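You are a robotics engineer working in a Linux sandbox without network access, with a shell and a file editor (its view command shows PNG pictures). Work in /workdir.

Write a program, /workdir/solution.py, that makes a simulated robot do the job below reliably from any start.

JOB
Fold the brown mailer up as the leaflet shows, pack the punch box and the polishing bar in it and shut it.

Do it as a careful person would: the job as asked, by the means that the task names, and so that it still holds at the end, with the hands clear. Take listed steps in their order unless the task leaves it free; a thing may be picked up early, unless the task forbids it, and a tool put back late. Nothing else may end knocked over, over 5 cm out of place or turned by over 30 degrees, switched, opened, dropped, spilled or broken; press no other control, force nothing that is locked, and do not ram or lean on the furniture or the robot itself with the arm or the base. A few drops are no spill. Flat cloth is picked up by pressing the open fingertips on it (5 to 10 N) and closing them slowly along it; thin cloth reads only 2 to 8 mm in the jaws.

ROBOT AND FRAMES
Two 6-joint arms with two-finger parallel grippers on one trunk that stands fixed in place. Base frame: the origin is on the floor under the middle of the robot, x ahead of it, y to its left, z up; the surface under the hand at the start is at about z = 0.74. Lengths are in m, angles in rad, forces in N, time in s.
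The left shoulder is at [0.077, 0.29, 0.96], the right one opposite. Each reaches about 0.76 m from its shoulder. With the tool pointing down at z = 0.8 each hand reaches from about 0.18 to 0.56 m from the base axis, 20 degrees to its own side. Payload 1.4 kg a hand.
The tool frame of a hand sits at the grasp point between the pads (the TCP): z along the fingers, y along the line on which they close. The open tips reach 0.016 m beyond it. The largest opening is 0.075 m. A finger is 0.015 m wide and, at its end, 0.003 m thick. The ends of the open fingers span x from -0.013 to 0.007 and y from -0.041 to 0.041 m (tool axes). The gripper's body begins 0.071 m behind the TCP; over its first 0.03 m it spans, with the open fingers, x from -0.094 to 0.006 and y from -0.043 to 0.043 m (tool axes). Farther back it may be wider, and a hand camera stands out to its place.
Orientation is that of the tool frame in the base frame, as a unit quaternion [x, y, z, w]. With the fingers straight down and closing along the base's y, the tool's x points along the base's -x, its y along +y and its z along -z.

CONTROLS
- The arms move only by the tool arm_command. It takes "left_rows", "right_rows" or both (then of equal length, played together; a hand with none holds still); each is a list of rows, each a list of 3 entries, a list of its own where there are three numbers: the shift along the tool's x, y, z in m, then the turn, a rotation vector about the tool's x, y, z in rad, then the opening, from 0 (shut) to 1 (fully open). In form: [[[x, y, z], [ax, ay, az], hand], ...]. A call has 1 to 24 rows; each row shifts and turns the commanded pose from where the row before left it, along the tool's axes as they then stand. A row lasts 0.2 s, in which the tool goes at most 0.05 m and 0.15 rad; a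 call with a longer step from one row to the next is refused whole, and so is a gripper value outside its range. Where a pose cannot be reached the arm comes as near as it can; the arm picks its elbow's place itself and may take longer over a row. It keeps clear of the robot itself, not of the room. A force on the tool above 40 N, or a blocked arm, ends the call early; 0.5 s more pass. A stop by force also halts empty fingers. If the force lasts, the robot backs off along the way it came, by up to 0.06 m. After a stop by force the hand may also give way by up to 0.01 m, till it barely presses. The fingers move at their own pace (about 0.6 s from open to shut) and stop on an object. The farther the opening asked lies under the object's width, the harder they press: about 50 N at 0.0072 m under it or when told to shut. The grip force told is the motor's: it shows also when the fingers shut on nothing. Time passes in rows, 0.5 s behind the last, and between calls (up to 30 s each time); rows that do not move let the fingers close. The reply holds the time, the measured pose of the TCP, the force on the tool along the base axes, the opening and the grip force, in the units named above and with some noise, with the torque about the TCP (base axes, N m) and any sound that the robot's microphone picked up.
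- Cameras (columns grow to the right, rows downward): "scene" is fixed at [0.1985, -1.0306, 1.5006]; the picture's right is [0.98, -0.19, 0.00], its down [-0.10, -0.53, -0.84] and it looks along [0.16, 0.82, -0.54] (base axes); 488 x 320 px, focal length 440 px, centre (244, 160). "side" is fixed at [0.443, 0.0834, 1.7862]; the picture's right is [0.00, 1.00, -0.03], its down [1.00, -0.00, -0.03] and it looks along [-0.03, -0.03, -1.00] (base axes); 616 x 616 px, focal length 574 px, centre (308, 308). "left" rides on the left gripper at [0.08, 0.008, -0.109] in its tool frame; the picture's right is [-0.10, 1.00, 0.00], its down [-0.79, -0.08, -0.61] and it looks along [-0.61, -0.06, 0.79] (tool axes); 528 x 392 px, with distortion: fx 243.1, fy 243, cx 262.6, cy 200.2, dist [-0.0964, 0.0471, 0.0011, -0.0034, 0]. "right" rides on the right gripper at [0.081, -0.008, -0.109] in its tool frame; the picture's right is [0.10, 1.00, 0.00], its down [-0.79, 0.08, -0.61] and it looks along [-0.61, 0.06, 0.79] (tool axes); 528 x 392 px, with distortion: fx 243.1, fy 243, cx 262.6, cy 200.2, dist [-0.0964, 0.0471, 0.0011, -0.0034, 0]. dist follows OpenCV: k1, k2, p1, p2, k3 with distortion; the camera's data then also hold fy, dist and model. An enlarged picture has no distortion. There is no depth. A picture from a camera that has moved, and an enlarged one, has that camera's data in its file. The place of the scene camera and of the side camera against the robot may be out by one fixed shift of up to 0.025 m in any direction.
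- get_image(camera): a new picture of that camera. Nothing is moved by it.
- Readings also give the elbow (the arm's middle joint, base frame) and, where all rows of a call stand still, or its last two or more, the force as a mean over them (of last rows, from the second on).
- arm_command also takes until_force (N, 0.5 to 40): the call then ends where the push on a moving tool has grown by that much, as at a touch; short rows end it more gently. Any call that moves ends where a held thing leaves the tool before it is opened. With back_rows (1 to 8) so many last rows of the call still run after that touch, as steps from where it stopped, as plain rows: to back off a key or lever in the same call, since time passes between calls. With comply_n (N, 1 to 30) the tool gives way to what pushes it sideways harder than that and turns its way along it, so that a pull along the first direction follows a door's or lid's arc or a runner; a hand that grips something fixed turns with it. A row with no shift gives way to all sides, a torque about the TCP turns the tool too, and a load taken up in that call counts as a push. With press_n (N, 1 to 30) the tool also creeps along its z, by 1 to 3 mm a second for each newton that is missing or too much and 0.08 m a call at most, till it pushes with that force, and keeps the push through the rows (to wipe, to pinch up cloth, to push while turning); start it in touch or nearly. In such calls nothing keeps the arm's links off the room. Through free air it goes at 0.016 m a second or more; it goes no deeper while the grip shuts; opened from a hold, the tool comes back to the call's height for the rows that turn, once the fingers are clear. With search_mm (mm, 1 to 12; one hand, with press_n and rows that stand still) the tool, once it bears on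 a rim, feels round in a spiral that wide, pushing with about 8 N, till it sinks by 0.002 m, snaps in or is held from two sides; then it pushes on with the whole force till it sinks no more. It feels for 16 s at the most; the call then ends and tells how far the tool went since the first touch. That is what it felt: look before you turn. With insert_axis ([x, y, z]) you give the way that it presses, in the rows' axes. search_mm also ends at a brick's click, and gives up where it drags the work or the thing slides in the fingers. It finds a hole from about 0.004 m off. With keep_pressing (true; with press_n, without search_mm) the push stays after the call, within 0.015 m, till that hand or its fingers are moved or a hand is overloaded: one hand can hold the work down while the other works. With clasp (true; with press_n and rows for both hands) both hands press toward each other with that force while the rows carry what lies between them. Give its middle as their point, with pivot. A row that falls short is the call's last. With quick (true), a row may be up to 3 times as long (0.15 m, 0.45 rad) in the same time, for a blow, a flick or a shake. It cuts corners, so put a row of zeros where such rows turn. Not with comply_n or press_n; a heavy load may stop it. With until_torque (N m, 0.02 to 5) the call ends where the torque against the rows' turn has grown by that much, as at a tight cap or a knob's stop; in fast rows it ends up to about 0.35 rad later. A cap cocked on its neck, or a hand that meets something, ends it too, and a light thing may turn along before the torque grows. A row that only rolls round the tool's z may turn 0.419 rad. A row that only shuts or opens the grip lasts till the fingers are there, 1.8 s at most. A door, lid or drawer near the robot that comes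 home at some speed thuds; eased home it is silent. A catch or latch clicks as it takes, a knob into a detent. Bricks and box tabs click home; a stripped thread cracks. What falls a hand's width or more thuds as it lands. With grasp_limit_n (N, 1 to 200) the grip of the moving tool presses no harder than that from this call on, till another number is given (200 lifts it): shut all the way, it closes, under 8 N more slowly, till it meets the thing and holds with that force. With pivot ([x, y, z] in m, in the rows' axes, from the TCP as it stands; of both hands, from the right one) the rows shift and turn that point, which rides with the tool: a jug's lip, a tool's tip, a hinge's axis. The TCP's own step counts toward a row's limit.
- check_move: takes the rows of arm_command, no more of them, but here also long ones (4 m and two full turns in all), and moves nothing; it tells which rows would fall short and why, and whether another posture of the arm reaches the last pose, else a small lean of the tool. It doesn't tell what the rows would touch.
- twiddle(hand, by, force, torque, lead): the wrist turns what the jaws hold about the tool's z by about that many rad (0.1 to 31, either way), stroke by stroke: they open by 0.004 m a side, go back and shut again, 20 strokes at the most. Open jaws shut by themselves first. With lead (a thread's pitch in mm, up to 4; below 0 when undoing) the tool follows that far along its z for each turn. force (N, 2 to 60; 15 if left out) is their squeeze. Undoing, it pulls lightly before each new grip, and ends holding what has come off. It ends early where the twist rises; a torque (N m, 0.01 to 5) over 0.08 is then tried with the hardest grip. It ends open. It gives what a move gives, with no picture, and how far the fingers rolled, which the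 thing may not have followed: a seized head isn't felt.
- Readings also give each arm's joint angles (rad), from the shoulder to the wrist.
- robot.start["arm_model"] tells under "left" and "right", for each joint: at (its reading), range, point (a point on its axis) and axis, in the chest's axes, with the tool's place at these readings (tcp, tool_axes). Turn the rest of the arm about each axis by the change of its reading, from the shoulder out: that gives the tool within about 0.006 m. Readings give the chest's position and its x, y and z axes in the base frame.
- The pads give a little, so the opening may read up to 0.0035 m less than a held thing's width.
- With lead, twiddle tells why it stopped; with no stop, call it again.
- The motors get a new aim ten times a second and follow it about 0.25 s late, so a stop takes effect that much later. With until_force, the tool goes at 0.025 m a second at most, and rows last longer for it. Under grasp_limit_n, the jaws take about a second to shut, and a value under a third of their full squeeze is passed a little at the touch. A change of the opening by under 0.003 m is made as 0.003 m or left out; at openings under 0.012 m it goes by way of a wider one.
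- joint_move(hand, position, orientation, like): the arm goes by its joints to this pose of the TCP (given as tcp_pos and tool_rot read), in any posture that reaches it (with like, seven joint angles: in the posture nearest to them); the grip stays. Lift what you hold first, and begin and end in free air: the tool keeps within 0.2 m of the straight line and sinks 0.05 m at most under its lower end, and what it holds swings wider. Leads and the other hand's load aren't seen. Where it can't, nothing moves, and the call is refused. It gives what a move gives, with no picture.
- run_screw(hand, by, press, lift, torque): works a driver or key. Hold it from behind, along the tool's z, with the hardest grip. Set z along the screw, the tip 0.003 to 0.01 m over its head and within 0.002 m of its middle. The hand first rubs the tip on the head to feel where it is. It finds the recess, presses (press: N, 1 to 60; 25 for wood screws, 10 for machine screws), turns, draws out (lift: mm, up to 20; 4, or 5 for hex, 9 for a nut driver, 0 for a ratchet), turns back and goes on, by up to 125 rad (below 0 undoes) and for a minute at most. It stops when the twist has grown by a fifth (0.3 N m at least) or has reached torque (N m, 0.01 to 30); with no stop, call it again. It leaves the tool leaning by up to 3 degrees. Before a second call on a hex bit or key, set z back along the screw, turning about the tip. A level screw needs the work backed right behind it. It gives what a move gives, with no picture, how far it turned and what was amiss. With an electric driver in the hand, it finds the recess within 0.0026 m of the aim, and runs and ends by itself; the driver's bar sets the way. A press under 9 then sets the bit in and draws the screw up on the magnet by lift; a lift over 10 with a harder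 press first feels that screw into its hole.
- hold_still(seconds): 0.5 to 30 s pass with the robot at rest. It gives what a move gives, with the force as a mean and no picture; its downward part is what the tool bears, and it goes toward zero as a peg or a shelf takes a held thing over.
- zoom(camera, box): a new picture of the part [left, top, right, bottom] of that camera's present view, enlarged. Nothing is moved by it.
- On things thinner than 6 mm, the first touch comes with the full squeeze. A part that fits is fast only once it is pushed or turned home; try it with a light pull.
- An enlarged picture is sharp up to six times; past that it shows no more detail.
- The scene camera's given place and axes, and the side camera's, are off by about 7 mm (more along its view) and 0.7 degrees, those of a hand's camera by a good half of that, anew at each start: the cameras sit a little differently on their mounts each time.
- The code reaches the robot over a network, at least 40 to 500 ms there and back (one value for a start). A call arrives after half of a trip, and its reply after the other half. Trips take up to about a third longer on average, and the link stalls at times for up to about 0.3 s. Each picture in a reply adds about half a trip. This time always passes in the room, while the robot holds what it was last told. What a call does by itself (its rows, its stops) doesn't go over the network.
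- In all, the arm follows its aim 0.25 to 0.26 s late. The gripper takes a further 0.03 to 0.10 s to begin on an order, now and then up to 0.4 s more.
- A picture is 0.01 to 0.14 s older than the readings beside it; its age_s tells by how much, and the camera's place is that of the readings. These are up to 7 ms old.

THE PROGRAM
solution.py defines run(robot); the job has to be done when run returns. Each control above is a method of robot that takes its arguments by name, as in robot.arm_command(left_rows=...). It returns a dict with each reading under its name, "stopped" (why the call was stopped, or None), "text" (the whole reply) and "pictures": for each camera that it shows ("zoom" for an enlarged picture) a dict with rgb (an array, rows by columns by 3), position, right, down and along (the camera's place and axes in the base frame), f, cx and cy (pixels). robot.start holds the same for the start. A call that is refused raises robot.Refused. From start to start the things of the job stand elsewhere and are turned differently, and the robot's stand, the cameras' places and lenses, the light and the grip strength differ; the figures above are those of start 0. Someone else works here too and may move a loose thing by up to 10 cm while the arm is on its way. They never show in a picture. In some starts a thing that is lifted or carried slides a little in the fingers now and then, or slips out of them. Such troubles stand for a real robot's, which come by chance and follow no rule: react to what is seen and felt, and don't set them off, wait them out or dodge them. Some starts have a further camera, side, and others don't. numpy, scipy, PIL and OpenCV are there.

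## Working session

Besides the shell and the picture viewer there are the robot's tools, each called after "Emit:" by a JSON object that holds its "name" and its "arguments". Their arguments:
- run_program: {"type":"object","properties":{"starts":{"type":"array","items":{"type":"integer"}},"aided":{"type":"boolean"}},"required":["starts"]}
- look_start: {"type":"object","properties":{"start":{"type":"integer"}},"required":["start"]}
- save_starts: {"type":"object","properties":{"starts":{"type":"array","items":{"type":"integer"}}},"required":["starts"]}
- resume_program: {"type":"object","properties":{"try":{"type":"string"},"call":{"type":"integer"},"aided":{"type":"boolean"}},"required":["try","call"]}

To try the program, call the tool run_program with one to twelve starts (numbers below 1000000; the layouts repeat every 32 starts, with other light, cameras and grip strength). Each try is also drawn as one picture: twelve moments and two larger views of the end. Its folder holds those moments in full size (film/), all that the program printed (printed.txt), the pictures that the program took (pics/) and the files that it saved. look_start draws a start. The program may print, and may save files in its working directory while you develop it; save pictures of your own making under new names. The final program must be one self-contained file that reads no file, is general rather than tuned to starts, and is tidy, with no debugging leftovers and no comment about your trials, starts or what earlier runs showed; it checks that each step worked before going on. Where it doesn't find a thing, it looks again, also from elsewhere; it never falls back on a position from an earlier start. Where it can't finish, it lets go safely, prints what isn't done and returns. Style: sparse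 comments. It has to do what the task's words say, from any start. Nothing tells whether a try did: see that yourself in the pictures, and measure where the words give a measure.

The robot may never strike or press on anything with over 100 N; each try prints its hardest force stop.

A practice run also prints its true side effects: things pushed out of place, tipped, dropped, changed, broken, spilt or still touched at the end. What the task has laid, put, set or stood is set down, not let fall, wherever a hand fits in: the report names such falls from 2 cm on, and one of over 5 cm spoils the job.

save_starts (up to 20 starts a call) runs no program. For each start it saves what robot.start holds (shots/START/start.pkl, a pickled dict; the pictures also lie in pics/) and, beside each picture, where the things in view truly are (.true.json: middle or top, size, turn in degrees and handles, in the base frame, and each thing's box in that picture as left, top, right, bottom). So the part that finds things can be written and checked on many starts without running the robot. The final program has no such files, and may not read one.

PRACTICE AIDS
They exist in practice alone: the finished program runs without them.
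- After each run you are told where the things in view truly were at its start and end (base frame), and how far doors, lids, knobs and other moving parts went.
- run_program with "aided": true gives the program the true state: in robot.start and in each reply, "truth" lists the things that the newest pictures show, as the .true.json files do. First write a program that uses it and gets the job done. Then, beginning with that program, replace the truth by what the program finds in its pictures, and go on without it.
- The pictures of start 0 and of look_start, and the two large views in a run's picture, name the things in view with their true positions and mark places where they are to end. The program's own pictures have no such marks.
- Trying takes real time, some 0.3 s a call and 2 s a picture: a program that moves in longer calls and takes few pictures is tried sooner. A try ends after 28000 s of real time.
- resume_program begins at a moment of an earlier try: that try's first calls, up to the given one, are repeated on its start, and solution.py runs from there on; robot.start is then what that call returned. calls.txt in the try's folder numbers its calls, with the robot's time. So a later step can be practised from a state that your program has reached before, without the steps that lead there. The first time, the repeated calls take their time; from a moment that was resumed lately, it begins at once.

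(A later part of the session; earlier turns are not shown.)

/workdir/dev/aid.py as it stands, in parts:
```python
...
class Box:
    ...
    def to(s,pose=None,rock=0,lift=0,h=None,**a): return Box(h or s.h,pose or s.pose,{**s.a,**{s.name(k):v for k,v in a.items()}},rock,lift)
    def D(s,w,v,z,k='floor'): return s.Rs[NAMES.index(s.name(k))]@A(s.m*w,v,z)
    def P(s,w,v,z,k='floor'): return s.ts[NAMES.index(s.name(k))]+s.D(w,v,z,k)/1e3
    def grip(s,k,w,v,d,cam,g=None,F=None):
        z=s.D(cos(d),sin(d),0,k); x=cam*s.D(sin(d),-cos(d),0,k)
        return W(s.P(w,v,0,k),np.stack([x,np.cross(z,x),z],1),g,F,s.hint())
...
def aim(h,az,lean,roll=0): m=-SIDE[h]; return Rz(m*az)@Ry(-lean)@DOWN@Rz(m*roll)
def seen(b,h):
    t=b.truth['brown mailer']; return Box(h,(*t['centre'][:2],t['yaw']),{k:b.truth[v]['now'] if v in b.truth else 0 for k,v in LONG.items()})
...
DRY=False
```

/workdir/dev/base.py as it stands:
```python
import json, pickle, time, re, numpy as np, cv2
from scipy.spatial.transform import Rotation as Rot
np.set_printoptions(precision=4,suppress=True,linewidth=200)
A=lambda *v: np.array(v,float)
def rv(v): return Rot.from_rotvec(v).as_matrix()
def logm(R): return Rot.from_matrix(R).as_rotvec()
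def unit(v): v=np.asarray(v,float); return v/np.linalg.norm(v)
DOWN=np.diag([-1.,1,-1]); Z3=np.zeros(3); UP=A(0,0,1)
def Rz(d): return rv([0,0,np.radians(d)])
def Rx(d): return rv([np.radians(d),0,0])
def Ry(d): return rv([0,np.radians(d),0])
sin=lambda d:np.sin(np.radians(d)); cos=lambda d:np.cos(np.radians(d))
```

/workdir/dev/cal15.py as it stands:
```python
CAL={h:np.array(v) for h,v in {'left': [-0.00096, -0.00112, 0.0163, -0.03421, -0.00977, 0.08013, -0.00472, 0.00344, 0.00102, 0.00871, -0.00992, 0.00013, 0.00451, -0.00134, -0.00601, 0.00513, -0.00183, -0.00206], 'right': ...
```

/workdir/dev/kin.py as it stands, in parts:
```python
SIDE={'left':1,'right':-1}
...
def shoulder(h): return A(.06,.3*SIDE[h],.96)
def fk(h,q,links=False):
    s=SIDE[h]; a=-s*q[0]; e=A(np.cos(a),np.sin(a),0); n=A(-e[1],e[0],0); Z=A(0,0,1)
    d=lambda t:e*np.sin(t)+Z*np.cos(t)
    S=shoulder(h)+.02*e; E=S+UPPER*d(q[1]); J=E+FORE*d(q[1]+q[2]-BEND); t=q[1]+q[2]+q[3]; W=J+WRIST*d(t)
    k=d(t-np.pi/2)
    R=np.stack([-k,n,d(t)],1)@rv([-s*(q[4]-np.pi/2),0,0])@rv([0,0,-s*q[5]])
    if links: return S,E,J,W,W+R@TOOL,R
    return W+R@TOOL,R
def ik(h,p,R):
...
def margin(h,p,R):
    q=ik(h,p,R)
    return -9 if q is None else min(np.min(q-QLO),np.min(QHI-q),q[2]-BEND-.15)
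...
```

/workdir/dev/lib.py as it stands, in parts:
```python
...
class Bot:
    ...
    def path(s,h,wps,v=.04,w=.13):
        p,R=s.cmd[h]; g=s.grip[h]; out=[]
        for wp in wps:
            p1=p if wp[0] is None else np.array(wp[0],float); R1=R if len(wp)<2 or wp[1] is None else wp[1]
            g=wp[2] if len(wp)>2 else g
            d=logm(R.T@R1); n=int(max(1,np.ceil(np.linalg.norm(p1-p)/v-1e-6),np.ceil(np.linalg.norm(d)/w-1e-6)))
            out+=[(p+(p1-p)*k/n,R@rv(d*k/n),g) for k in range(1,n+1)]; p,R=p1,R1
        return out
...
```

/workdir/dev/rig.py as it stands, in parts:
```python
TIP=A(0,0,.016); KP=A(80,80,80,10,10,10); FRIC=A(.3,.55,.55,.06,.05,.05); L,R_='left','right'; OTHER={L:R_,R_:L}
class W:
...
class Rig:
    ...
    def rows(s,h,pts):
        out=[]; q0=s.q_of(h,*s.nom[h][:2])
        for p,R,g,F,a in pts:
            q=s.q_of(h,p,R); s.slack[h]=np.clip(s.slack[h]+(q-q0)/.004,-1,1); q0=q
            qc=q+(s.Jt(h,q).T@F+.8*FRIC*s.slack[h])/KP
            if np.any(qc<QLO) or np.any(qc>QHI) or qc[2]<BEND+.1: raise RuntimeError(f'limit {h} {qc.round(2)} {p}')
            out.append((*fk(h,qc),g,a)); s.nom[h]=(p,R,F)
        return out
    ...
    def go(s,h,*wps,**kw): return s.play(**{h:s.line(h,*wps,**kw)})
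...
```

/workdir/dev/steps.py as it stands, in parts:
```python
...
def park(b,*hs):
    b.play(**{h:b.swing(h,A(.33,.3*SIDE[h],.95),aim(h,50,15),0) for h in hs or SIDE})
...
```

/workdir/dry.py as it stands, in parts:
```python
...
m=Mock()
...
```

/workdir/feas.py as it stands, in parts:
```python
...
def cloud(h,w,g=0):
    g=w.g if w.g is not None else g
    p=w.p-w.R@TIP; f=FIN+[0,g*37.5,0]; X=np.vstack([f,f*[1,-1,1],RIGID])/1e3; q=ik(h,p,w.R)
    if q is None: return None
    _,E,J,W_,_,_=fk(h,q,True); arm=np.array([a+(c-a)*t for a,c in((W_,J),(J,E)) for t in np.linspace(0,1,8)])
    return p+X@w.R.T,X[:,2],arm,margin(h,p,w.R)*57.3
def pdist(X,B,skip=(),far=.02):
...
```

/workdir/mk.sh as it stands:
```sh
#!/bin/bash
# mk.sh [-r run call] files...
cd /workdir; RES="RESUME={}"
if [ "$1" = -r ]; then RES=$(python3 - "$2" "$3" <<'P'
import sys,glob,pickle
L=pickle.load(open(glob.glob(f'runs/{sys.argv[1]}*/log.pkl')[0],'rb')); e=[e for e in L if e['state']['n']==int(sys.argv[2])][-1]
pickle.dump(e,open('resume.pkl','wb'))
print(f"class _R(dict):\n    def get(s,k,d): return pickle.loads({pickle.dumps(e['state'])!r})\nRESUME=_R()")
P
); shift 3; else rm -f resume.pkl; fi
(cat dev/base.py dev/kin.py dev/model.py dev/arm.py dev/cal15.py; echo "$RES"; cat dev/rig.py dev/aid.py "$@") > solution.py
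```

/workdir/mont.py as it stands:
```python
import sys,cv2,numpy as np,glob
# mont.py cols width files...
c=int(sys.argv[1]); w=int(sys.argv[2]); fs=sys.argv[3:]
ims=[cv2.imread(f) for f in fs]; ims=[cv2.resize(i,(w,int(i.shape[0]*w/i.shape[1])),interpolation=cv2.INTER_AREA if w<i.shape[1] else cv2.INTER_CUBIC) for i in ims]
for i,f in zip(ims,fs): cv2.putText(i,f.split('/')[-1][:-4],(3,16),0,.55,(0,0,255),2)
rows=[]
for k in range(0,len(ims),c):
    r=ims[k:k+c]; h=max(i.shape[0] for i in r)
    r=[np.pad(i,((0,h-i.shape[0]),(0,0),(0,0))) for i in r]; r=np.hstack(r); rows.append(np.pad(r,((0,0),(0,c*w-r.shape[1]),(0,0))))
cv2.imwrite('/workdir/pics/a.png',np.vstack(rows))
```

```bash
cd /workdir && tail -12 runs/028*/calls.txt | cut -c1-400; python3 - <<'E'
import pickle,numpy as np
L=pickle.load(open('/workdir/runs/028_start15/log.pkl','rb'))
for e in L:
    if 47<=e['state']['n']<=52: r=e['r']; print(e['state']['n'],r['left_joint angles'],r['left_contact_force'],r['right_joint angles'],r['stopped'])
E
```

```text
44 115.8 s arm_command
45 120.4 s arm_command
46 122.4 s arm_command
47 124.6 s arm_command
48 127.2 s arm_command
49 128.7 s arm_command
50 129.4 s arm_command
51 136.0 s hold_still
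52 139.0 s arm_command
53 140.6 s arm_command
54 143.6 s arm_command
55 143.7 s get_image
47 [0.068, 0.539, 0.0, 1.775, 0.164, 0.93, 0.002] [10.5, -0.6, -3.6] [0.307, 1.211, 0.0, 1.004, 0.433, 0.935, 0.239] None
48 [0.696, 0.37, 0.0, 1.819, 0.225, 1.944, -0.094] [-1.3, 4.9, -0.6] [0.307, 1.211, 0.0, 1.005, 0.435, 0.934, 0.239] None
49 [0.895, 0.527, 0.0, 1.714, 0.255, 2.278, -0.12] [-2.9, 10.7, -1.4] [0.307, 1.211, 0.0, 1.004, 0.435, 0.934, 0.239] None
50 [0.895, 0.525, 0.0, 1.714, 0.255, 2.276, -0.12] [0.4, 4.9, -0.8] [0.307, 1.211, 0.0, 1.005, 0.435, 0.934, 0.239] None
51 [0.895, 0.525, 0.0, 1.712, 0.255, 2.276, -0.12] [-0.5, 3.7, -1.0] [0.307, 1.211, 0.0, 1.005, 0.435, 0.934, 0.239] None
52 [0.133, 0.459, 0.0, 1.824, 0.161, 1.035, 0.005] [-9.9, -0.8, -0.8] [0.307, 1.211, 0.0, 1.005, 0.435, 0.934, 0.239] None
```

View /workdir/runs/028_start15/film.png

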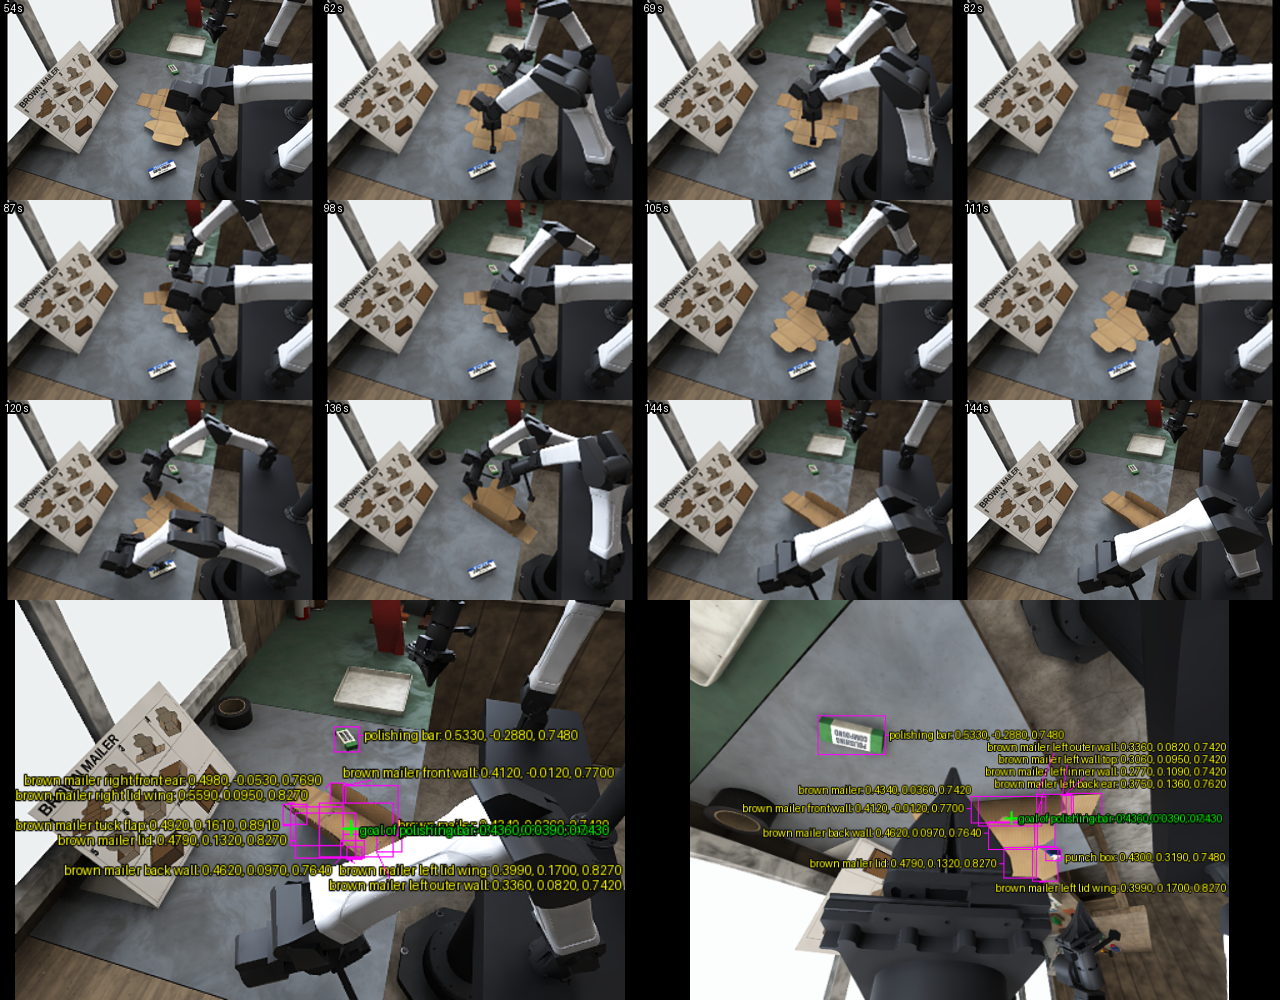

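```bash
cd /workdir && cat > dev/m.py <<'E'
def main(b):
    B=seen(b,L); h=L
    G=lambda a,lid=8,**k:B.to(back=a,lid=lid,tuck=0).grip('tuck',-25,215,-135,-1,**k)
    r=b.go(h,*[G(a,14,F=B.to(back=a).D(0,0,1.2,'back')) for a in (100,110,120)]); print(r['text']); print([k for k in r])
    if DRY: return
    print(b.robot.check_move(left_rows=[[[0,0,0],[0,0,0],0]])['text'])
    for d in ([0,.02,0],[0,-.02,0]): print(b.robot.check_move(left_rows=[[d,[0,0,0],0]]*4)['text'])
E
./mk.sh -r 028 48 dev/steps.py dev/m.py && python3 dry.py; python3 - <<'E'
import pickle
exec(open('/workdir/feas.py').read())
exec(open('/workdir/dev/cal15.py').read())
Lg=pickle.load(open('/workdir/runs/028_start15/log.pkl','rb'))
for e in Lg:
    if 48<=e['state']['n']<=50:
        r=e['r']; C={}
        for h in SIDE:
            R=Rot.from_quat(r[h+'_tool_rot']).as_matrix(); p=np.array(r[h+'_tcp_pos']); C[h]=cloud(h,W(p+R@TIP,R,0))+(p,R)
        d,i=cKDTree(C[L][0]).query(C[R_][0]); j=d.argmin()
        print(d.min(),(C[L][0][i[j]]-C[L][4])@C[L][5],(C[R_][0][j]-C[R_][4])@C[R_][5],cKDTree(C[L][0]).query(C[R_][2])[0].min(),cKDTree(C[R_][0]).query(C[L][2])[0].min(),cKDTree(C[R_][2]).query(C[L][2])[0].min())
E
```

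```text
dry ok 1 calls 129 s
0.12908645469573835 [-0.004 -0.003  0.016] [ 0.007   0.042  -0.0702] 0.14184920109139 0.27870319769626317 0.2421377450159546
0.10589988147369583 [-0.004 -0.003  0.016] [ 0.007   0.042  -0.0907] 0.09593413900170963 0.2302173473973268 0.1744910210613277
0.105884994029073 [-0.004 -0.003  0.016] [ 0.007   0.042  -0.0907] 0.09594182296783986 0.23010576452196305 0.1744604822484725call 1 main:64: l BODY-tuck 0, r table -52, r BODY-fearR 0, r BODY-outerR 4, r BODY-innerR 0, l fin-tuck 0
```

Emit:
{"name": "resume_program", "arguments": {"try": "028_start15", "call": 48, "aided": true}}

```text
start 15: the program ran to its end; ended at 129 s after 4 calls; force stops 0; side effects: mailer flap is still touched; mailer right side is still touched; mailer right roll is still touched; picture: runs/029_start15/film.png
truly, at the start (base frame, m): brown mailer middle [0.432, 0.01, 0.741], turned -82.0 degrees; punch box middle [0.43, 0.319, 0.748], turned -140.0 degrees; brown mailer inside top [0.436, 0.011, 0.743], turned -82.0 degrees; polishing bar middle [0.533, -0.288, 0.748], turned -51.0 degrees; brown mailer left front ear middle [0.343, 0.093, 0.741], turned to -0.0 degrees (shut 90.0, open 0.0); brown mailer left outer wall middle [0.416, 0.117, 0.741], turned to -0.0 degrees (shut 90.0, open 0.0); brown mailer left wall top middle [0.411, 0.149, 0.741], turned to -0.0 degrees (shut 90.0, open 0.0); brown mailer left inner wall middle [0.407, 0.181, 0.741], turned to -0.0 degrees (shut 90.0, open 0.0); brown mailer front wall middle [0.356, -0.001, 0.741], turned to 0.0 degrees (shut 90.0, open 0.0); brown mailer left back ear middle [0.493, 0.116, 0.741], turned to 0.0 degrees (shut 90.0, open 0.0); brown mailer right front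 ear middle [0.372, -0.096, 0.741], turned to -0.0 degrees (shut 90.0, open 0.0); brown mailer back wall middle [0.509, 0.021, 0.741], turned to -0.0 degrees (shut 90.0, open 0.0); brown mailer right outer wall middle [0.448, -0.097, 0.741], turned to -0.0 degrees (shut 90.0, open 0.0); brown mailer left lid wing middle [0.57, 0.12, 0.741], turned to 0.0 degrees (shut 90.0, open 0.0); brown mailer right wall top middle [0.453, -0.129, 0.741], turned to -0.0 degrees (shut 90.0, open 0.0); brown mailer right back ear middle [0.521, -0.073, 0.741], turned to 0.0 degrees (shut 90.0, open 0.0)
truly, at the end (base frame, m): brown mailer middle [0.432, 0.033, 0.744], turned -24.0 degrees; punch box middle [0.43, 0.319, 0.748], turned -140.0 degrees; brown mailer inside top [0.434, 0.037, 0.746], turned -24.0 degrees; polishing bar middle [0.533, -0.288, 0.748], turned -51.0 degrees; brown mailer tuck flap middle [0.422, 0.012, 0.901], turned to -2.8 degrees (shut 90.0, open 0.0); brown mailer right wall top middle [0.561, -0.024, 0.741], turned to 3.2 degrees (shut 90.0, open 0.0); brown mailer right inner wall middle [0.59, -0.037, 0.742], turned to 0.4 degrees (shut 90.0, open 0.0); brown mailer right outer wall middle [0.531, -0.01, 0.743], turned to -3.4 degrees (shut 90.0, open 0.0); brown mailer right front ear middle [0.498, -0.054, 0.772], turned to -1.3 degrees (shut 90.0, open 0.0); brown mailer lid middle [0.438, 0.047, 0.841], turned to 27.4 degrees (shut 90.0, open 0.0); brown mailer right back ear middle [0.537, 0.035, 0.772], turned to 0.3 degrees (shut 90.0, open 0.0); brown mailer right lid wing middle [0.519, 0.011, 0.841], turned to 0.3 degrees (shut 90.0, open 0.0); brown mailer left lid wing middle [0.357, 0.083, 0.84], turned to 0.2 degrees (shut 90.0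, open 0.0); brown mailer front wall middle [0.411, -0.015, 0.773], turned to 80.0 degrees (shut 90.0, open 0.0); brown mailer back wall middle [0.45, 0.074, 0.774], turned to 96.7 degrees (shut 90.0, open 0.0); brown mailer left front ear middle [0.323, 0.024, 0.771], turned to -1.3 degrees (shut 90.0, open 0.0)
truly, parts that move: brown mailer left front ear turns from 90 (shut) to 0 (open) degrees: -0 at the start, -2.2 to 0.3 on the way, -1.3 at the end; brown mailer left outer wall turns from 90 (shut) to 0 (open) degrees: -0 at the start, -0 to 0.2 on the way, 0.1 at the end; brown mailer left wall top turns from 90 (shut) to 0 (open) degrees: -0 at the start, -0 to -0 on the way, -0 at the end; brown mailer left inner wall turns from 90 (shut) to 0 (open) degrees: -0 at the start, -0 to -0 on the way, -0 at the end; brown mailer front wall turns from 90 (shut) to 0 (open) degrees: 0 at the start, 0 to 136.2 on the way, 80 at the end; brown mailer left back ear turns from 90 (shut) to 0 (open) degrees: 0 at the start, 0 to 0.2 on the way, 0.2 at the end; brown mailer right front ear turns from 90 (shut) to 0 (open) degrees: -0 at the start, -2.2 to 0.2 on the way, -1.3 at the end; brown mailer back wall turns from 90 (shut) to 0 (open) degrees: -0 at the start, -0.1 to 96.7 on the way, 96.7 at the end
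time: 128.5
left_tcp_pos: [0.4395, 0.0058, 0.9024]
left_tool_rot: [0.324, 0.839, 0.185, 0.396]
left_contact_force: [2.2, 1.4, 1.0]
left_torque: [0.01, 0.01, 0.09]
left_opening: 0.0023
left_finger_force: 52.9
left_joint angles: [0.89, 0.529, 0.0, 1.684, 0.297, 2.269, -0.084]
left_elbow: [0.1561, 0.181, 1.1881]
left hand out of reach, approached as far as the arm can: row 4 (row 4: the arm would meet the other arm; short by 0.011 m and 0.052 rad)
right_tcp_pos: [0.5578, -0.0299, 0.7556]
right_tool_rot: [-0.107, 0.918, 0.355, 0.14]
right_contact_force: [1.6, 0.1, 14.3]
right_torque: [0.06, 0.03, 0.0]
right_opening: 0.0
right_finger_force: 39.1
right_joint angles: [0.307, 1.211, 0.0, 1.005, 0.436, 0.932, 0.239]
right_elbow: [0.315, -0.2191, 1.053]
left joints allow a turn about the tool's z of: [0.0, -2.094]
chest position: [-0.0001, 0.0001, 0.9598]
chest axes: [[1.0, 0.0, 0.0002], [0.0, 1.0, -0.0001], [-0.0002, 0.0001, 1.0]]
['stopped', 'text', 'time', 'left_tcp_pos', 'left_tool_rot', 'left_contact_force', 'left_torque', 'left_opening', 'left_finger_force', 'left_joint angles', 'left_elbow', 'left hand out of reach, approached as far as the arm can', 'right_tcp_pos', 'right_tool_rot', 'right_contact_force', 'right_torque', 'right_opening', 'right_finger_force', 'right_joint angles', 'right_elbow', "left joints allow a turn about the tool's z of", 'chest position', 'chest axes', 'truth', 'pictures']
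every row is in reach
every row is in reach
left hand would fall short: row 1, 2, 3, 4 (row 1: the arm would meet the other arm; short by 0.018 m and 0.0 rad; no clear posture reaches the last pose from here; it does with the tool turned by [0.0, -0.262, 0.0] rad about the base axes)
```

```bash
cd /workdir && cat > dev/m.py <<'E'
def main(b):
    park(b); rng=np.random.default_rng(1); out=[]
    def pose(h,y):
        while True:
            R=aim(h,rng.uniform(0,110),rng.uniform(0,75),rng.uniform(-180,180)); p=A(rng.uniform(.36,.56),y,rng.uniform(.76,.95))
            if margin(h,p,R)>.15 and margin(h,p+A(0,.25*SIDE[h],0),R)>.1 and margin(h,p-A(0,.04*SIDE[h],0),R)>.1: return p,R
    for i in range(10 if DRY else 700):
        h=(L,R_)[i%2]; o=OTHER[h]; y=rng.uniform(-.05,.12)*SIDE[o]; P={o:pose(o,y),h:pose(h,y)}; a={}; path={}
        for k in SIDE:
            p,R=P[k]; path[k]=[(p+A(0,SIDE[k],0)*d,R) for d in ([.25,.25]+[*np.linspace(.25,-.04,22)] if k==h else [.1]+[0]*23)]
            p0,R0=b.cmd[k]; rows=[]
            for p,R in path[k]: rows.append([(R0.T@(p-p0)).tolist(),logm(R0.T@R).tolist(),float(i//2%2)]); p0,R0=p,R
            a[k+'_rows']=rows
        if DRY: continue
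        try: out.append((h,path,i//2%2,b.robot.check_move(**a)['text']))
        except b.robot.Refused as e: print(e)
    pickle.dump(out,open('col.pkl','wb'))
    for x in out[:4]: print(x[3][:400])
E
./mk.sh dev/steps.py dev/m.py && python3 dry.py
```

```text
dry ok 1 calls 3 s
```

Emit:
{"name": "run_program", "arguments": {"starts": [15]}}

```text
start 15: the program ran to its end; ended at 63 s after 701 calls; force stops 0; side effects: none; picture: runs/030_start15/film.png
truly, at the start (base frame, m): brown mailer middle [0.432, 0.01, 0.741], turned -82.0 degrees; punch box middle [0.43, 0.319, 0.748], turned -140.0 degrees; brown mailer inside top [0.436, 0.011, 0.743], turned -82.0 degrees; polishing bar middle [0.533, -0.288, 0.748], turned -51.0 degrees; brown mailer left front ear middle [0.343, 0.093, 0.741], turned to -0.0 degrees (shut 90.0, open 0.0); brown mailer left outer wall middle [0.416, 0.117, 0.741], turned to -0.0 degrees (shut 90.0, open 0.0); brown mailer left wall top middle [0.411, 0.149, 0.741], turned to -0.0 degrees (shut 90.0, open 0.0); brown mailer left inner wall middle [0.407, 0.181, 0.741], turned to -0.0 degrees (shut 90.0, open 0.0); brown mailer front wall middle [0.356, -0.001, 0.741], turned to 0.0 degrees (shut 90.0, open 0.0); brown mailer left back ear middle [0.493, 0.116, 0.741], turned to 0.0 degrees (shut 90.0, open 0.0); brown mailer right front ear middle [0.372, -0.096, 0.741], turned to -0.0 degrees (shut 90.0, open 0.0); brown mailer back wall middle [0.509, 0.021, 0.741], turned to -0.0 degrees (shut 90.0, open 0.0); brown mailer right outer wall middle [0.448, -0.097, 0.741], turned to -0.0 degrees (shut 90.0, open 0.0); brown mailer left lid wing middle [0.57, 0.12, 0.741], turned to 0.0 degrees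 (shut 90.0, open 0.0); brown mailer right wall top middle [0.453, -0.129, 0.741], turned to -0.0 degrees (shut 90.0, open 0.0); brown mailer right back ear middle [0.521, -0.073, 0.741], turned to 0.0 degrees (shut 90.0, open 0.0)
truly, at the end (base frame, m): brown mailer middle [0.432, 0.01, 0.741], turned -82.0 degrees; punch box middle [0.43, 0.319, 0.748], turned -140.0 degrees; brown mailer inside top [0.436, 0.011, 0.743], turned -82.0 degrees; polishing bar middle [0.533, -0.288, 0.748], turned -51.0 degrees; brown mailer left inner wall middle [0.407, 0.181, 0.741], turned to -0.0 degrees (shut 90.0, open 0.0); brown mailer left wall top middle [0.411, 0.149, 0.741], turned to -0.0 degrees (shut 90.0, open 0.0); brown mailer right inner wall middle [0.458, -0.161, 0.741], turned to -0.0 degrees (shut 90.0, open 0.0); brown mailer left outer wall middle [0.416, 0.117, 0.741], turned to -0.0 degrees (shut 90.0, open 0.0); brown mailer right front ear middle [0.372, -0.096, 0.741], turned to -0.0 degrees (shut 90.0, open 0.0); brown mailer left front ear middle [0.343, 0.093, 0.741], turned to -0.0 degrees (shut 90.0, open 0.0); brown mailer right wall top middle [0.453, -0.129, 0.741], turned to -0.0 degrees (shut 90.0, open 0.0); brown mailer right outer wall middle [0.448, -0.097, 0.741], turned to -0.0 degrees (shut 90.0, open 0.0); brown mailer left back ear middle [0.493, 0.116, 0.741], turned to 0.0 degrees (shut 90.0, open 0.0); brown mailer right back ear middle [0.521, -0.073, 0.741], turned to 0.0 degrees (shut 90.0, open 0.0); brown mailer front wall middle [0.356, -0.001, 0.741], turned to 0.0 degrees (shut 90.0, open 0.0); brown mailer left lid wing middle [0.57, 0.12, 0.741], turned to 0.0 degrees (shut 90.0, open 0.0)
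truly, parts that move: brown mailer left front ear turns from 90 (shut) to 0 (open) degrees: -0 at the start, -0 to -0 on the way, -0 at the end; brown mailer left outer wall turns from 90 (shut) to 0 (open) degrees: -0 at the start, -0 to -0 on the way, -0 at the end; brown mailer left wall top turns from 90 (shut) to 0 (open) degrees: -0 at the start, -0 to -0 on the way, -0 at the end; brown mailer left inner wall turns from 90 (shut) to 0 (open) degrees: -0 at the start, -0 to -0 on the way, -0 at the end; brown mailer front wall turns from 90 (shut) to 0 (open) degrees: 0 at the start, 0 to 0 on the way, 0 at the end; brown mailer left back ear turns from 90 (shut) to 0 (open) degrees: 0 at the start, 0 to 0 on the way, 0 at the end; brown mailer right front ear turns from 90 (shut) to 0 (open) degrees: -0 at the start, -0 to -0 on the way, -0 at the end; brown mailer back wall turns from 90 (shut) to 0 (open) degrees: -0 at the start, -0 to -0 on the way, -0 at the end
left hand would fall short: row 21, 22, 23, 24 (row 21: the arm would meet the other arm; short by 0.009 m and 0.0 rad; another posture of the arm reaches the last pose)
every row is in reach
left hand would fall short: row 22, 23, 24 (row 22: the arm would meet the other arm; short by 0.007 m and 0.0 rad; another posture of the arm reaches the last pose)
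right hand would fall short: row 18, 19, 20, 21, 22, 23, 24 (row 18: the arm would meet the other arm; short by 0.014 m and 0.0 rad; another posture of the arm reaches the last pose)
```

```bash
cd /workdir && cat > t.py <<'E'
import pickle,collections
exec(open('feas.py').read())
D=pickle.load(open('runs/030_start15/col.pkl','rb')); S=[]; free=[]; cnt=collections.Counter()
for h,path,g,t in D:
    o=OTHER[h]; m=re.findall(r'(left|right) hand would fall short: .*?\(row (\d+): (.*?); short by ([\d.]+) m and ([\d.]+) rad',t)
    if not m: free.append(({k:path[k][-1] for k in SIDE},g)); cnt['free']+=1; continue
    cnt[m[0][2]]+=1
    if len(m)==1 and m[0][0]==h and 'other arm' in m[0][2] and int(m[0][1])>3 and float(m[0][4])<.004:
        i=int(m[0][1])-1; p,R=path[h][i]; S.append(({h:(p+A(0,SIDE[h],0)*float(m[0][3]),R),o:path[o][i]},g,float(m[0][3]),({h:path[h][i-1],o:path[o][i]}),({h:path[h][i],o:path[o][i]})))
print(cnt,len(S),np.histogram([s[2] for s in S],np.arange(0,.02,.001)+.0005)[0])
def feat(P):
    out=[]
    for k in SIDE:
        p,R=P[k]; S_,E,J,W_,_,_=fk(k,ik(k,p,R),True); out.append((p,R,E,J,W_))
    return out
pickle.dump((S,free),open('col2.pkl','wb'))
ds=[]
for P,g,*_ in S:
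    (a,_,aa,_),(c,_,ca,_)=[cloud(k,W(P[k][0]+P[k][1]@TIP,P[k][1],g)) for k in SIDE]
    ds.append((cKDTree(a).query(c)[0].min(),min(cKDTree(a).query(ca)[0].min(),cKDTree(aa).query(c)[0].min()),g))
ds=np.array(ds); print(np.percentile(ds[:,:2],[0,5,25,50,75,95,100],axis=0))
E
python3 t.py
```

```text
Counter({'the arm would meet the other arm': 394, 'free': 305, 'joint 4 at its end (1 is at the shoulder)': 1}) 394 [ 0  0  9 23 35 24 33 27 40 23 29 31 26 30 27 29  8  0  0]
[[0.0001 0.0085]
 [0.0004 0.0216]
 [0.0008 0.0393]
 [0.0015 0.0539]
 [0.0086 0.0689]
 [0.0421 0.088 ]
 [0.0625 0.1218]]
```

```bash
cd /workdir && cat > t.py <<'E'
import pickle
exec(open('feas.py').read())
from scipy.optimize import least_squares
S,free=pickle.load(open('col2.pkl','rb'))
def feat(P):
    out=[]
    for k in SIDE:
        p,R=P[k]; S_,E,J,W_,_,_=fk(k,ik(k,p,R),True); out.append(np.vstack([p,R.T,E,J,W_]))
    return out
F=np.array([feat(s[0]) for s in S]); FF=np.array([feat(s[0]) for s in free]+[feat(s[3]) for s in S]); FH=np.array([feat(s[4]) for s in S])
def segd(a0,a1,c0,c1):
    u,v,w=a1-a0,c1-c0,a0-c0; dot=lambda x,y:(x*y).sum(-1); a,b_,c,d,e=dot(u,u)+1e-12,dot(u,v),dot(v,v)+1e-12,dot(u,w),dot(v,w)
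    s=np.clip((b_*e-c*d)/np.maximum(a*c-b_*b_,1e-12),0,1); t=np.clip((b_*s+e)/c,0,1); s=np.clip((b_*t-d)/a,0,1)
    return np.linalg.norm(w+s[...,None]*u-t[...,None]*v,axis=-1)
def tool(F,x): return F[...,0,:]+(F[...,1:4,:]*np.asarray(x)[:,None]).sum(-2)
segs=lambda F:{'EJ':(F[...,4,:],F[...,5,:]),'JW':(F[...,5,:],F[...,6,:]),'WT':(F[...,6,:],F[...,0,:]),'Wz':(F[...,6,:],tool(F,A(-.0438,0,-.07))),'T':(tool(F,A(0,0,-.07)),F[...,0,:]),'cam':(tool(F,A(.08,0,-.109)),)*2}
a,c=segs(F[:,0]),segs(F[:,1]); K=list(a)
for i,k in enumerate(K):
    for k2 in K[i:]:
        d=np.minimum(segd(*a[k],*c[k2]),segd(*a[k2],*c[k])); print(k,k2,(np.percentile(d,[0,2,5,10,20,35,50,75,100])*1e3).round(0))
open('t5.py','w').write(open('t.py').read().split('a,c=segs')[0])
E
python3 t.py
```

```text
EJ EJ [111. 146. 154. 163. 171. 186. 198. 224. 325.]
EJ JW [111. 124. 133. 139. 146. 153. 163. 189. 299.]
EJ WT [ 85.  97. 110. 124. 133. 144. 152. 166. 267.]
EJ Wz [ 80.  96. 108. 112. 131. 146. 153. 169. 273.]
EJ T [ 88.  95. 109. 130. 145. 159. 177. 200. 250.]
EJ cam [ 51.  67.  85. 103. 127. 152. 189. 235. 320.]
JW JW [104. 114. 121. 125. 131. 140. 150. 181. 272.]
JW WT [ 42.  55.  71.  82.  99. 111. 118. 132. 208.]
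JW Wz [ 73.  86.  89.  94. 102. 110. 119. 136. 236.]
JW T [ 42.  55.  68.  79.  99. 112. 125. 145. 194.]
JW cam [ 34.  51.  58.  66.  90. 117. 149. 201. 277.]
WT WT [  2.   9.  18.  32.  47.  65.  83. 109. 203.]
WT Wz [  2.  25.  35.  42.  52.  66.  82. 102. 193.]
WT T [  1.   7.  14.  29.  45.  63.  80. 108. 187.]
WT cam [ 11.  20.  28.  40.  60.  84. 107. 153. 270.]
Wz Wz [ 18.  41.  53.  64.  78.  93. 106. 126. 227.]
Wz T [  4.  28.  35.  44.  52.  66.  81. 104. 186.]
Wz cam [ 10.  21.  32.  47.  72.  96. 119. 161. 264.]
T T [  1.   8.  18.  33.  51.  75.  93. 124. 232.]
T cam [ 10.  23.  37.  52.  71. 107. 126. 172. 300.]
cam cam [ 12.  49.  75.  94. 128. 154. 189. 249. 393.]
```

```bash
cd /workdir && cat > t.py <<'E'
exec(open('t5.py').read())
out=[]
for (P,g,*_),f in zip(S,F):
    C=[cloud(k,W(P[k][0]+P[k][1]@TIP,P[k][1],g)) for k in SIDE]
    d,i=cKDTree(C[0][0]).query(C[1][0]); j=d.argmin()
    if d[j]<.012: continue
    best=(9,)
    for a in(0,1):
        X=C[a][0]; o=f[1-a]
        for nm,(p0,p1) in(('EJ',(o[4],o[5])),('JW',(o[5],o[6]))):
            dd=segd(X,X,p0[None],p1[None]); k=dd.argmin(); t=np.clip((X[k]-p0)@unit(p1-p0),-1,1)
            if dd[k]<best[0]: best=(dd[k],nm,round((np.linalg.norm(p1-p0)-t)*1e3),((X[k]-f[a][0])@f[a][1:4].T*1e3).round(0),((X[k]-o[0])@o[1:4].T*1e3).round(0))
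    out.append((d[j],best,((C[0][0][i[j]]-f[0][0])@f[0][1:4].T*1e3).round(0),((C[1][0][j]-f[1][0])@f[1][1:4].T*1e3).round(0)))
for d,b,a,c in sorted(out,key=lambda r:-r[0])[::2][:40]: print(f'{d*1e3:.0f}',a,c,f'| {b[0]*1e3:.0f}',*b[1:4])
E
python3 t.py | sed 's/\. / /g; s/  */ /g'; ls runs/029*/film; python3 mont.py 2 640 runs/029*/film/*  2>/dev/null
```

```text
63 [ 7 3 16.] [ 7 -42 -101.] | 66 EJ 130 [ -94 42 -101.]
54 [-4 3 16.] [-48 42 -70.] | 70 EJ 50 [-94 -42 -60.]
53 [-23 5 -5.] [ -20 19 -200.] | 46 EJ 44 [-90 12 -50.]
50 [ -30 42 -101.] [ 7 41 13.] | 86 JW -9 [ 7 57 -47.]
49 [ -73 -0 -160.] [ 7 3 16.] | 78 JW -22 [ 7 0 16.]
47 [-90 37 -50.] [ -58 26 -200.] | 57 EJ 0 [-94 5 -60.]
46 [ 7 -42 -60.] [ -73 -0 -190.] | 76 JW 24 [ 7 -42 -60.]
46 [ -58 -26 -170.] [ 106 -26 -106.] | 75 JW 1 [ 106 -26 -106.]
44 [ -7 -41 13.] [-94 23 -60.] | 82 JW -27 [-90 -50 -50.]
42 [ 96 26 -106.] [ -94 23 -101.] | 78 JW -16 [ 106 -5 -106.]
42 [ -30 -42 -101.] [-94 42 -60.] | 88 JW -40 [-94 42 -60.]
41 [ -94 42 -101.] [ 96 -26 -106.] | 88 JW -35 [ 106 -26 -106.]
39 [-77 -49 -47.] [ -66 19 -200.] | 44 JW 72 [-90 -49 -50.]
38 [-21 -42 -60.] [ 7 -10 -20.] | 75 JW -18 [ 106 -26 -106.]
37 [ -30 -42 -101.] [-90 49 -50.] | 84 JW -38 [-90 49 -50.]
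36 [-90 -50 -50.] [ -66 19 -160.] | 65 JW -7 [-90 -50 -50.]
35 [-9 -4 10.] [ -73 -0 -150.] | 64 JW -24 [-15 -4 4.]
34 [-21 -42 -91.] [-4 -3 16.] | 53 JW 49 [-90 -12 -50.]
34 [ 7 -4 10.] [-76 -42 -60.] | 73 JW 11 [ 66 -26 -106.]
32 [ -48 -30 -200.] [-90 50 -50.] | 60 JW 38 [-90 50 -50.]
31 [-52 -9 -35.] [ 7 42 -101.] | 74 JW -12 [-94 -42 -60.]
31 [ 66 -26 -138.] [ -2 42 -60.] | 50 JW 60 [-94 42 -60.]
31 [-90 -0 -50.] [ -73 -0 -200.] | 53 JW 55 [-90 12 -50.]
30 [ 7 -57 -47.] [ -71 10 -150.] | 60 JW 3 [ 7 -57 -47.]
28 [-76 -42 -60.] [ -94 42 -101.] | 68 JW -3 [-94 -42 -91.]
28 [-76 -42 -70.] [-94 42 -60.] | 81 JW -5 [ -2 42 -80.]
28 [ 7 -4 7.] [ -94 -42 -101.] | 80 JW -5 [ 7 -42 -60.]
26 [-94 -23 -80.] [ 7 58 -56.] | 97 JW -8 [ -48 42 -101.]
25 [-4 -3 16.] [ 7 42 -80.] | 94 JW 17 [-94 -42 -60.]
22 [ 7 55 -41.] [-90 50 -50.] | 73 JW -15 [ 106 26 -106.]
22 [ -21 -42 -101.] [-11 42 -60.] | 60 JW -25 [ 7 42 -101.]
20 [ 7 -38 16.] [ 7 42 -101.] | 54 JW 72 [-90 -50 -50.]
19 [ 106 -5 -106.] [ -66 19 -150.] | 50 JW -11 [ 106 -5 -106.]
18 [ 7 -10 -20.] [-28 -6 -11.] | 62 JW -31 [ 106 26 -106.]
16 [-94 23 -60.] [-23 38 -5.] | 60 JW -7 [-94 -5 -60.]
16 [ 7 -38 4.] [ -94 23 -101.] | 51 JW 36 [ 76 -26 -106.]
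15 [-90 49 -50.] [-90 50 -53.] | 61 JW -20 [-57 -47 -38.]
14 [-28 -6 -11.] [-94 -42 -60.] | 96 JW -39 [-76 -42 -60.]
14 [-94 -5 -60.] [ -48 30 -150.] | 46 JW -8 [-94 -14 -70.]
13 [-28 -38 -11.] [ -15 -10 -200.] | 22 JW 70 [-57 -47 -38.]
00_78s.png
01_84s.png
02_84s.png
03_90s.png
04_98s.png
05_105s.png
06_105s.png
07_111s.png
08_120s.png
09_127s.png
10_127s.png
11_129s.png
```

```bash
cd /workdir && python3 mont.py 2 640 runs/029*/film/09* runs/029*/film/11* runs/029*/film/08* runs/029*/film/03*
```

```text
(no output)
```

View /workdir/pics/a.png

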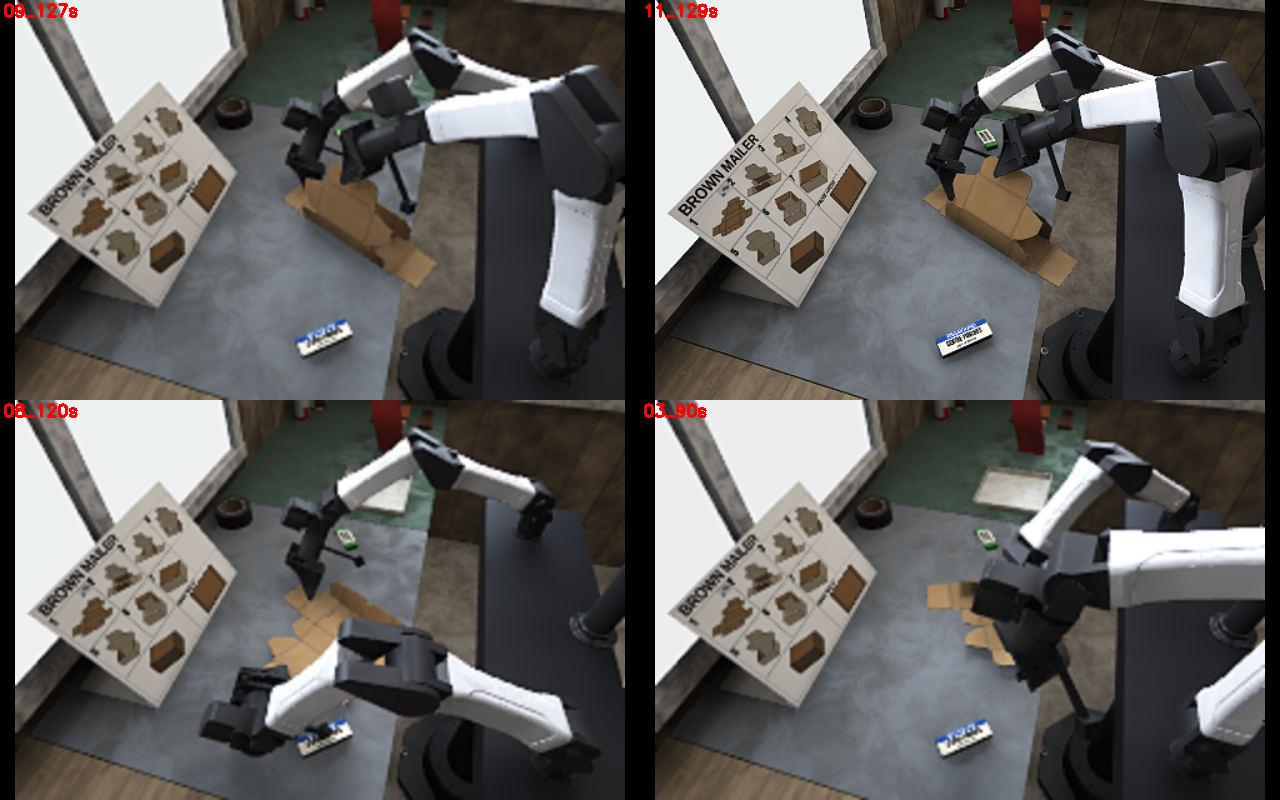

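```bash
cd /workdir && cat > t.py <<'E'
exec(open('t5.py').read())
def parts(k,p,R,g):
    X=cloud(k,W(p+R@TIP,R,g))[0]; q=ik(k,p,R); S_,E,J,W_,_,_=fk(k,q,True); d=unit(W_-J); n=unit(np.cross(UP,W_-shoulder(k))); f=unit(J-E)
    return X,W_,np.stack([np.cross(d,n),n,d],1),J,np.stack([np.cross(f,n),n,f],1)
pts={'W':[],'F':[]}; 
for (P,g,*_) in S:
    C=[parts(k,*P[k],g) for k in SIDE]; d=cKDTree(C[0][0]).query(C[1][0])[0].min()
    for a in(0,1):
        X=C[a][0]; o=C[1-a]; pts['W'].append((X-o[1])@o[2]); pts['F'].append((X-o[3])@o[4])
im=[]
for k,zr in(('W',(-.11,.07)),('F',(-.26,.03))):
    X=np.vstack(pts[k]); row=[]
    for sel,ax in((np.abs(X[:,1])<.02,(0,2)),(np.abs(X[:,0])<.02,(1,2)),(np.abs(X[:,0]-.06)<.015,(1,2)),(np.abs(X[:,0]+.06)<.015,(1,2))):
        I=np.full((300,300),255,'u1'); Y=X[sel][:,ax]; u=(Y[:,0]*1e3+150).astype(int); v=((Y[:,1]-np.mean(zr))*1e3+150).astype(int); ok=(u>=0)&(u<300)&(v>=0)&(v<300); I[v[ok],u[ok]]=0
        I[:,150]=128; I[int(150-np.mean(zr)*1e3)]=128; I[::50,::2]=180; I[::2,::50]=180; row.append(I)
    im.append(np.hstack(row))
cv2.imwrite('pics/a.png',np.vstack(im))
Lg=pickle.load(open('runs/029_start15/log.pkl','rb')); e=Lg[-1]; r=e['r']
for tag,P in(('cmd',{L:(np.array(r['left_tcp_pos']),Rot.from_quat(r['left_tool_rot']).as_matrix()),R_:e['state']['cmd'][R_]}),):
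    C=[parts(k,*P[k],0) for k in SIDE]; print(tag,P[R_][0],cKDTree(C[0][0]).query(C[1][0])[0].min())
    for a in(0,1):
        X=C[a][0]; o=C[1-a]
        for o0,oR in((o[1],o[2]),(o[3],o[4])): Y=(X-o0)@oR; print(Y[np.linalg.norm(Y,axis=1).argmin()])
E
python3 t.py
```

```text
cmd [ 0.5183 -0.0619  0.6808] 0.14236598434186234
[-0.0273  0.1679 -0.0786]
[ 0.0143  0.0893 -0.1075]
[-0.0462 -0.0059  0.2605]
[-0.2105 -0.0059  0.2639]
```

View /workdir/pics/a.png

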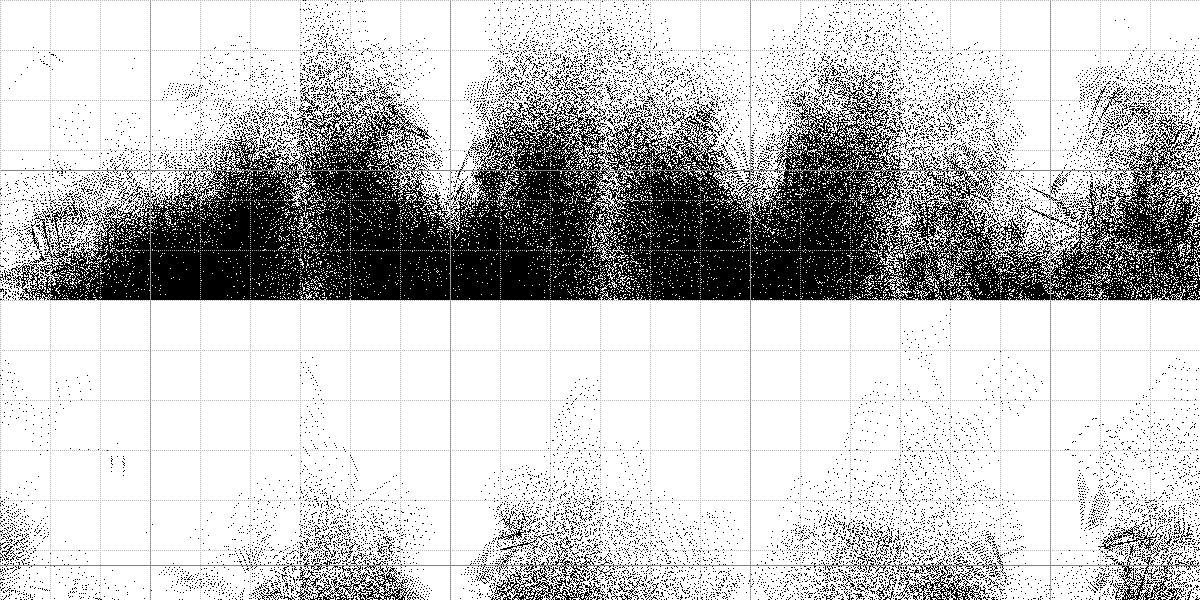

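```bash
cd /workdir && cat > t.py <<'E'
exec(open('t5.py').read())
Lg=pickle.load(open('runs/029_start15/log.pkl','rb')); e=Lg[-1]; r=e['r']
B=box(L,(.432,.033,-24),front=80,back=97,lid=27)
for tag,(p,R) in(('meas',(np.array(r['right_tcp_pos']),Rot.from_quat(r['right_tool_rot']).as_matrix())),('cmd',e['state']['cmd'][R_])):
    X,z,arm,_=cloud(R_,W(p+R@TIP,R,0))
    for nm,Y in(('fin',X[z>-.058]),('body',X[z<=-.058]),('arm',arm)): print(tag,nm,{k:round(v) for k,v in pdist(Y,B,far=.12).items() if v<110})
E
python3 t.py
```

```text
meas fin {'floor': 53, 'front': 58, 'back': 70, 'lid': 85, 'tuck': 101, 'fearR': 25, 'bearR': 43, 'outerR': 0, 'topR': 0, 'innerR': 1, 'wingR': 55}
meas body {'floor': 83, 'front': 47, 'back': 83, 'lid': 67, 'tuck': 76, 'fearR': 28, 'bearR': 76, 'outerR': 45, 'topR': 44, 'innerR': 40, 'wingR': 37}
meas arm {}
cmd fin {'floor': 37, 'front': 39, 'fearR': 15, 'bearR': 96, 'outerR': 3, 'topR': 7, 'innerR': 0}
cmd body {'floor': 25, 'front': 24, 'back': 99, 'lid': 108, 'fearR': 0, 'bearR': 76, 'outerR': 7, 'topR': 8, 'innerR': 2, 'wingR': 83}
cmd arm {'fearR': 98}
```

```bash
cd /workdir && cat > dev/m.py <<'E'
def main(b):
    rng=np.random.default_rng(1); out=[]
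    def scan(tag,n):
        for i in range(n):
            d=unit(rng.normal(size=3)+A(.5,-.5,-.3))*.008; w=unit(rng.normal(size=3))*.03*(i%2); p0,R0=p,R=b.cmd[L]; rows=[]; path=[]
            for k in range(24):
                p1,R1=p+d,rv(w)@R; rows.append([(R.T@(p1-p)).tolist(),logm(R.T@R1).tolist(),b.grip[L]]); p,R=p1,R1; path.append((p,R))
            if not DRY: out.append((tag,b.cmd[L],path,b.robot.check_move(left_rows=rows)['text'],b.pose(L),b.pose(R_),b.cmd[R_],dict(b.truth)))
    scan('held',120)
    b.go(L,W(g=.3),W(),W(),W()); scan('open',40)
    pickle.dump(out,open('col.pkl','wb'))
E
./mk.sh -r 028 48 dev/steps.py dev/m.py && python3 dry.py
```

```text
dry ok 1 calls 129 scall 1 main:70: r table -52, r BODY-fearR 0, r BODY-outerR 4, r BODY-innerR 0
```

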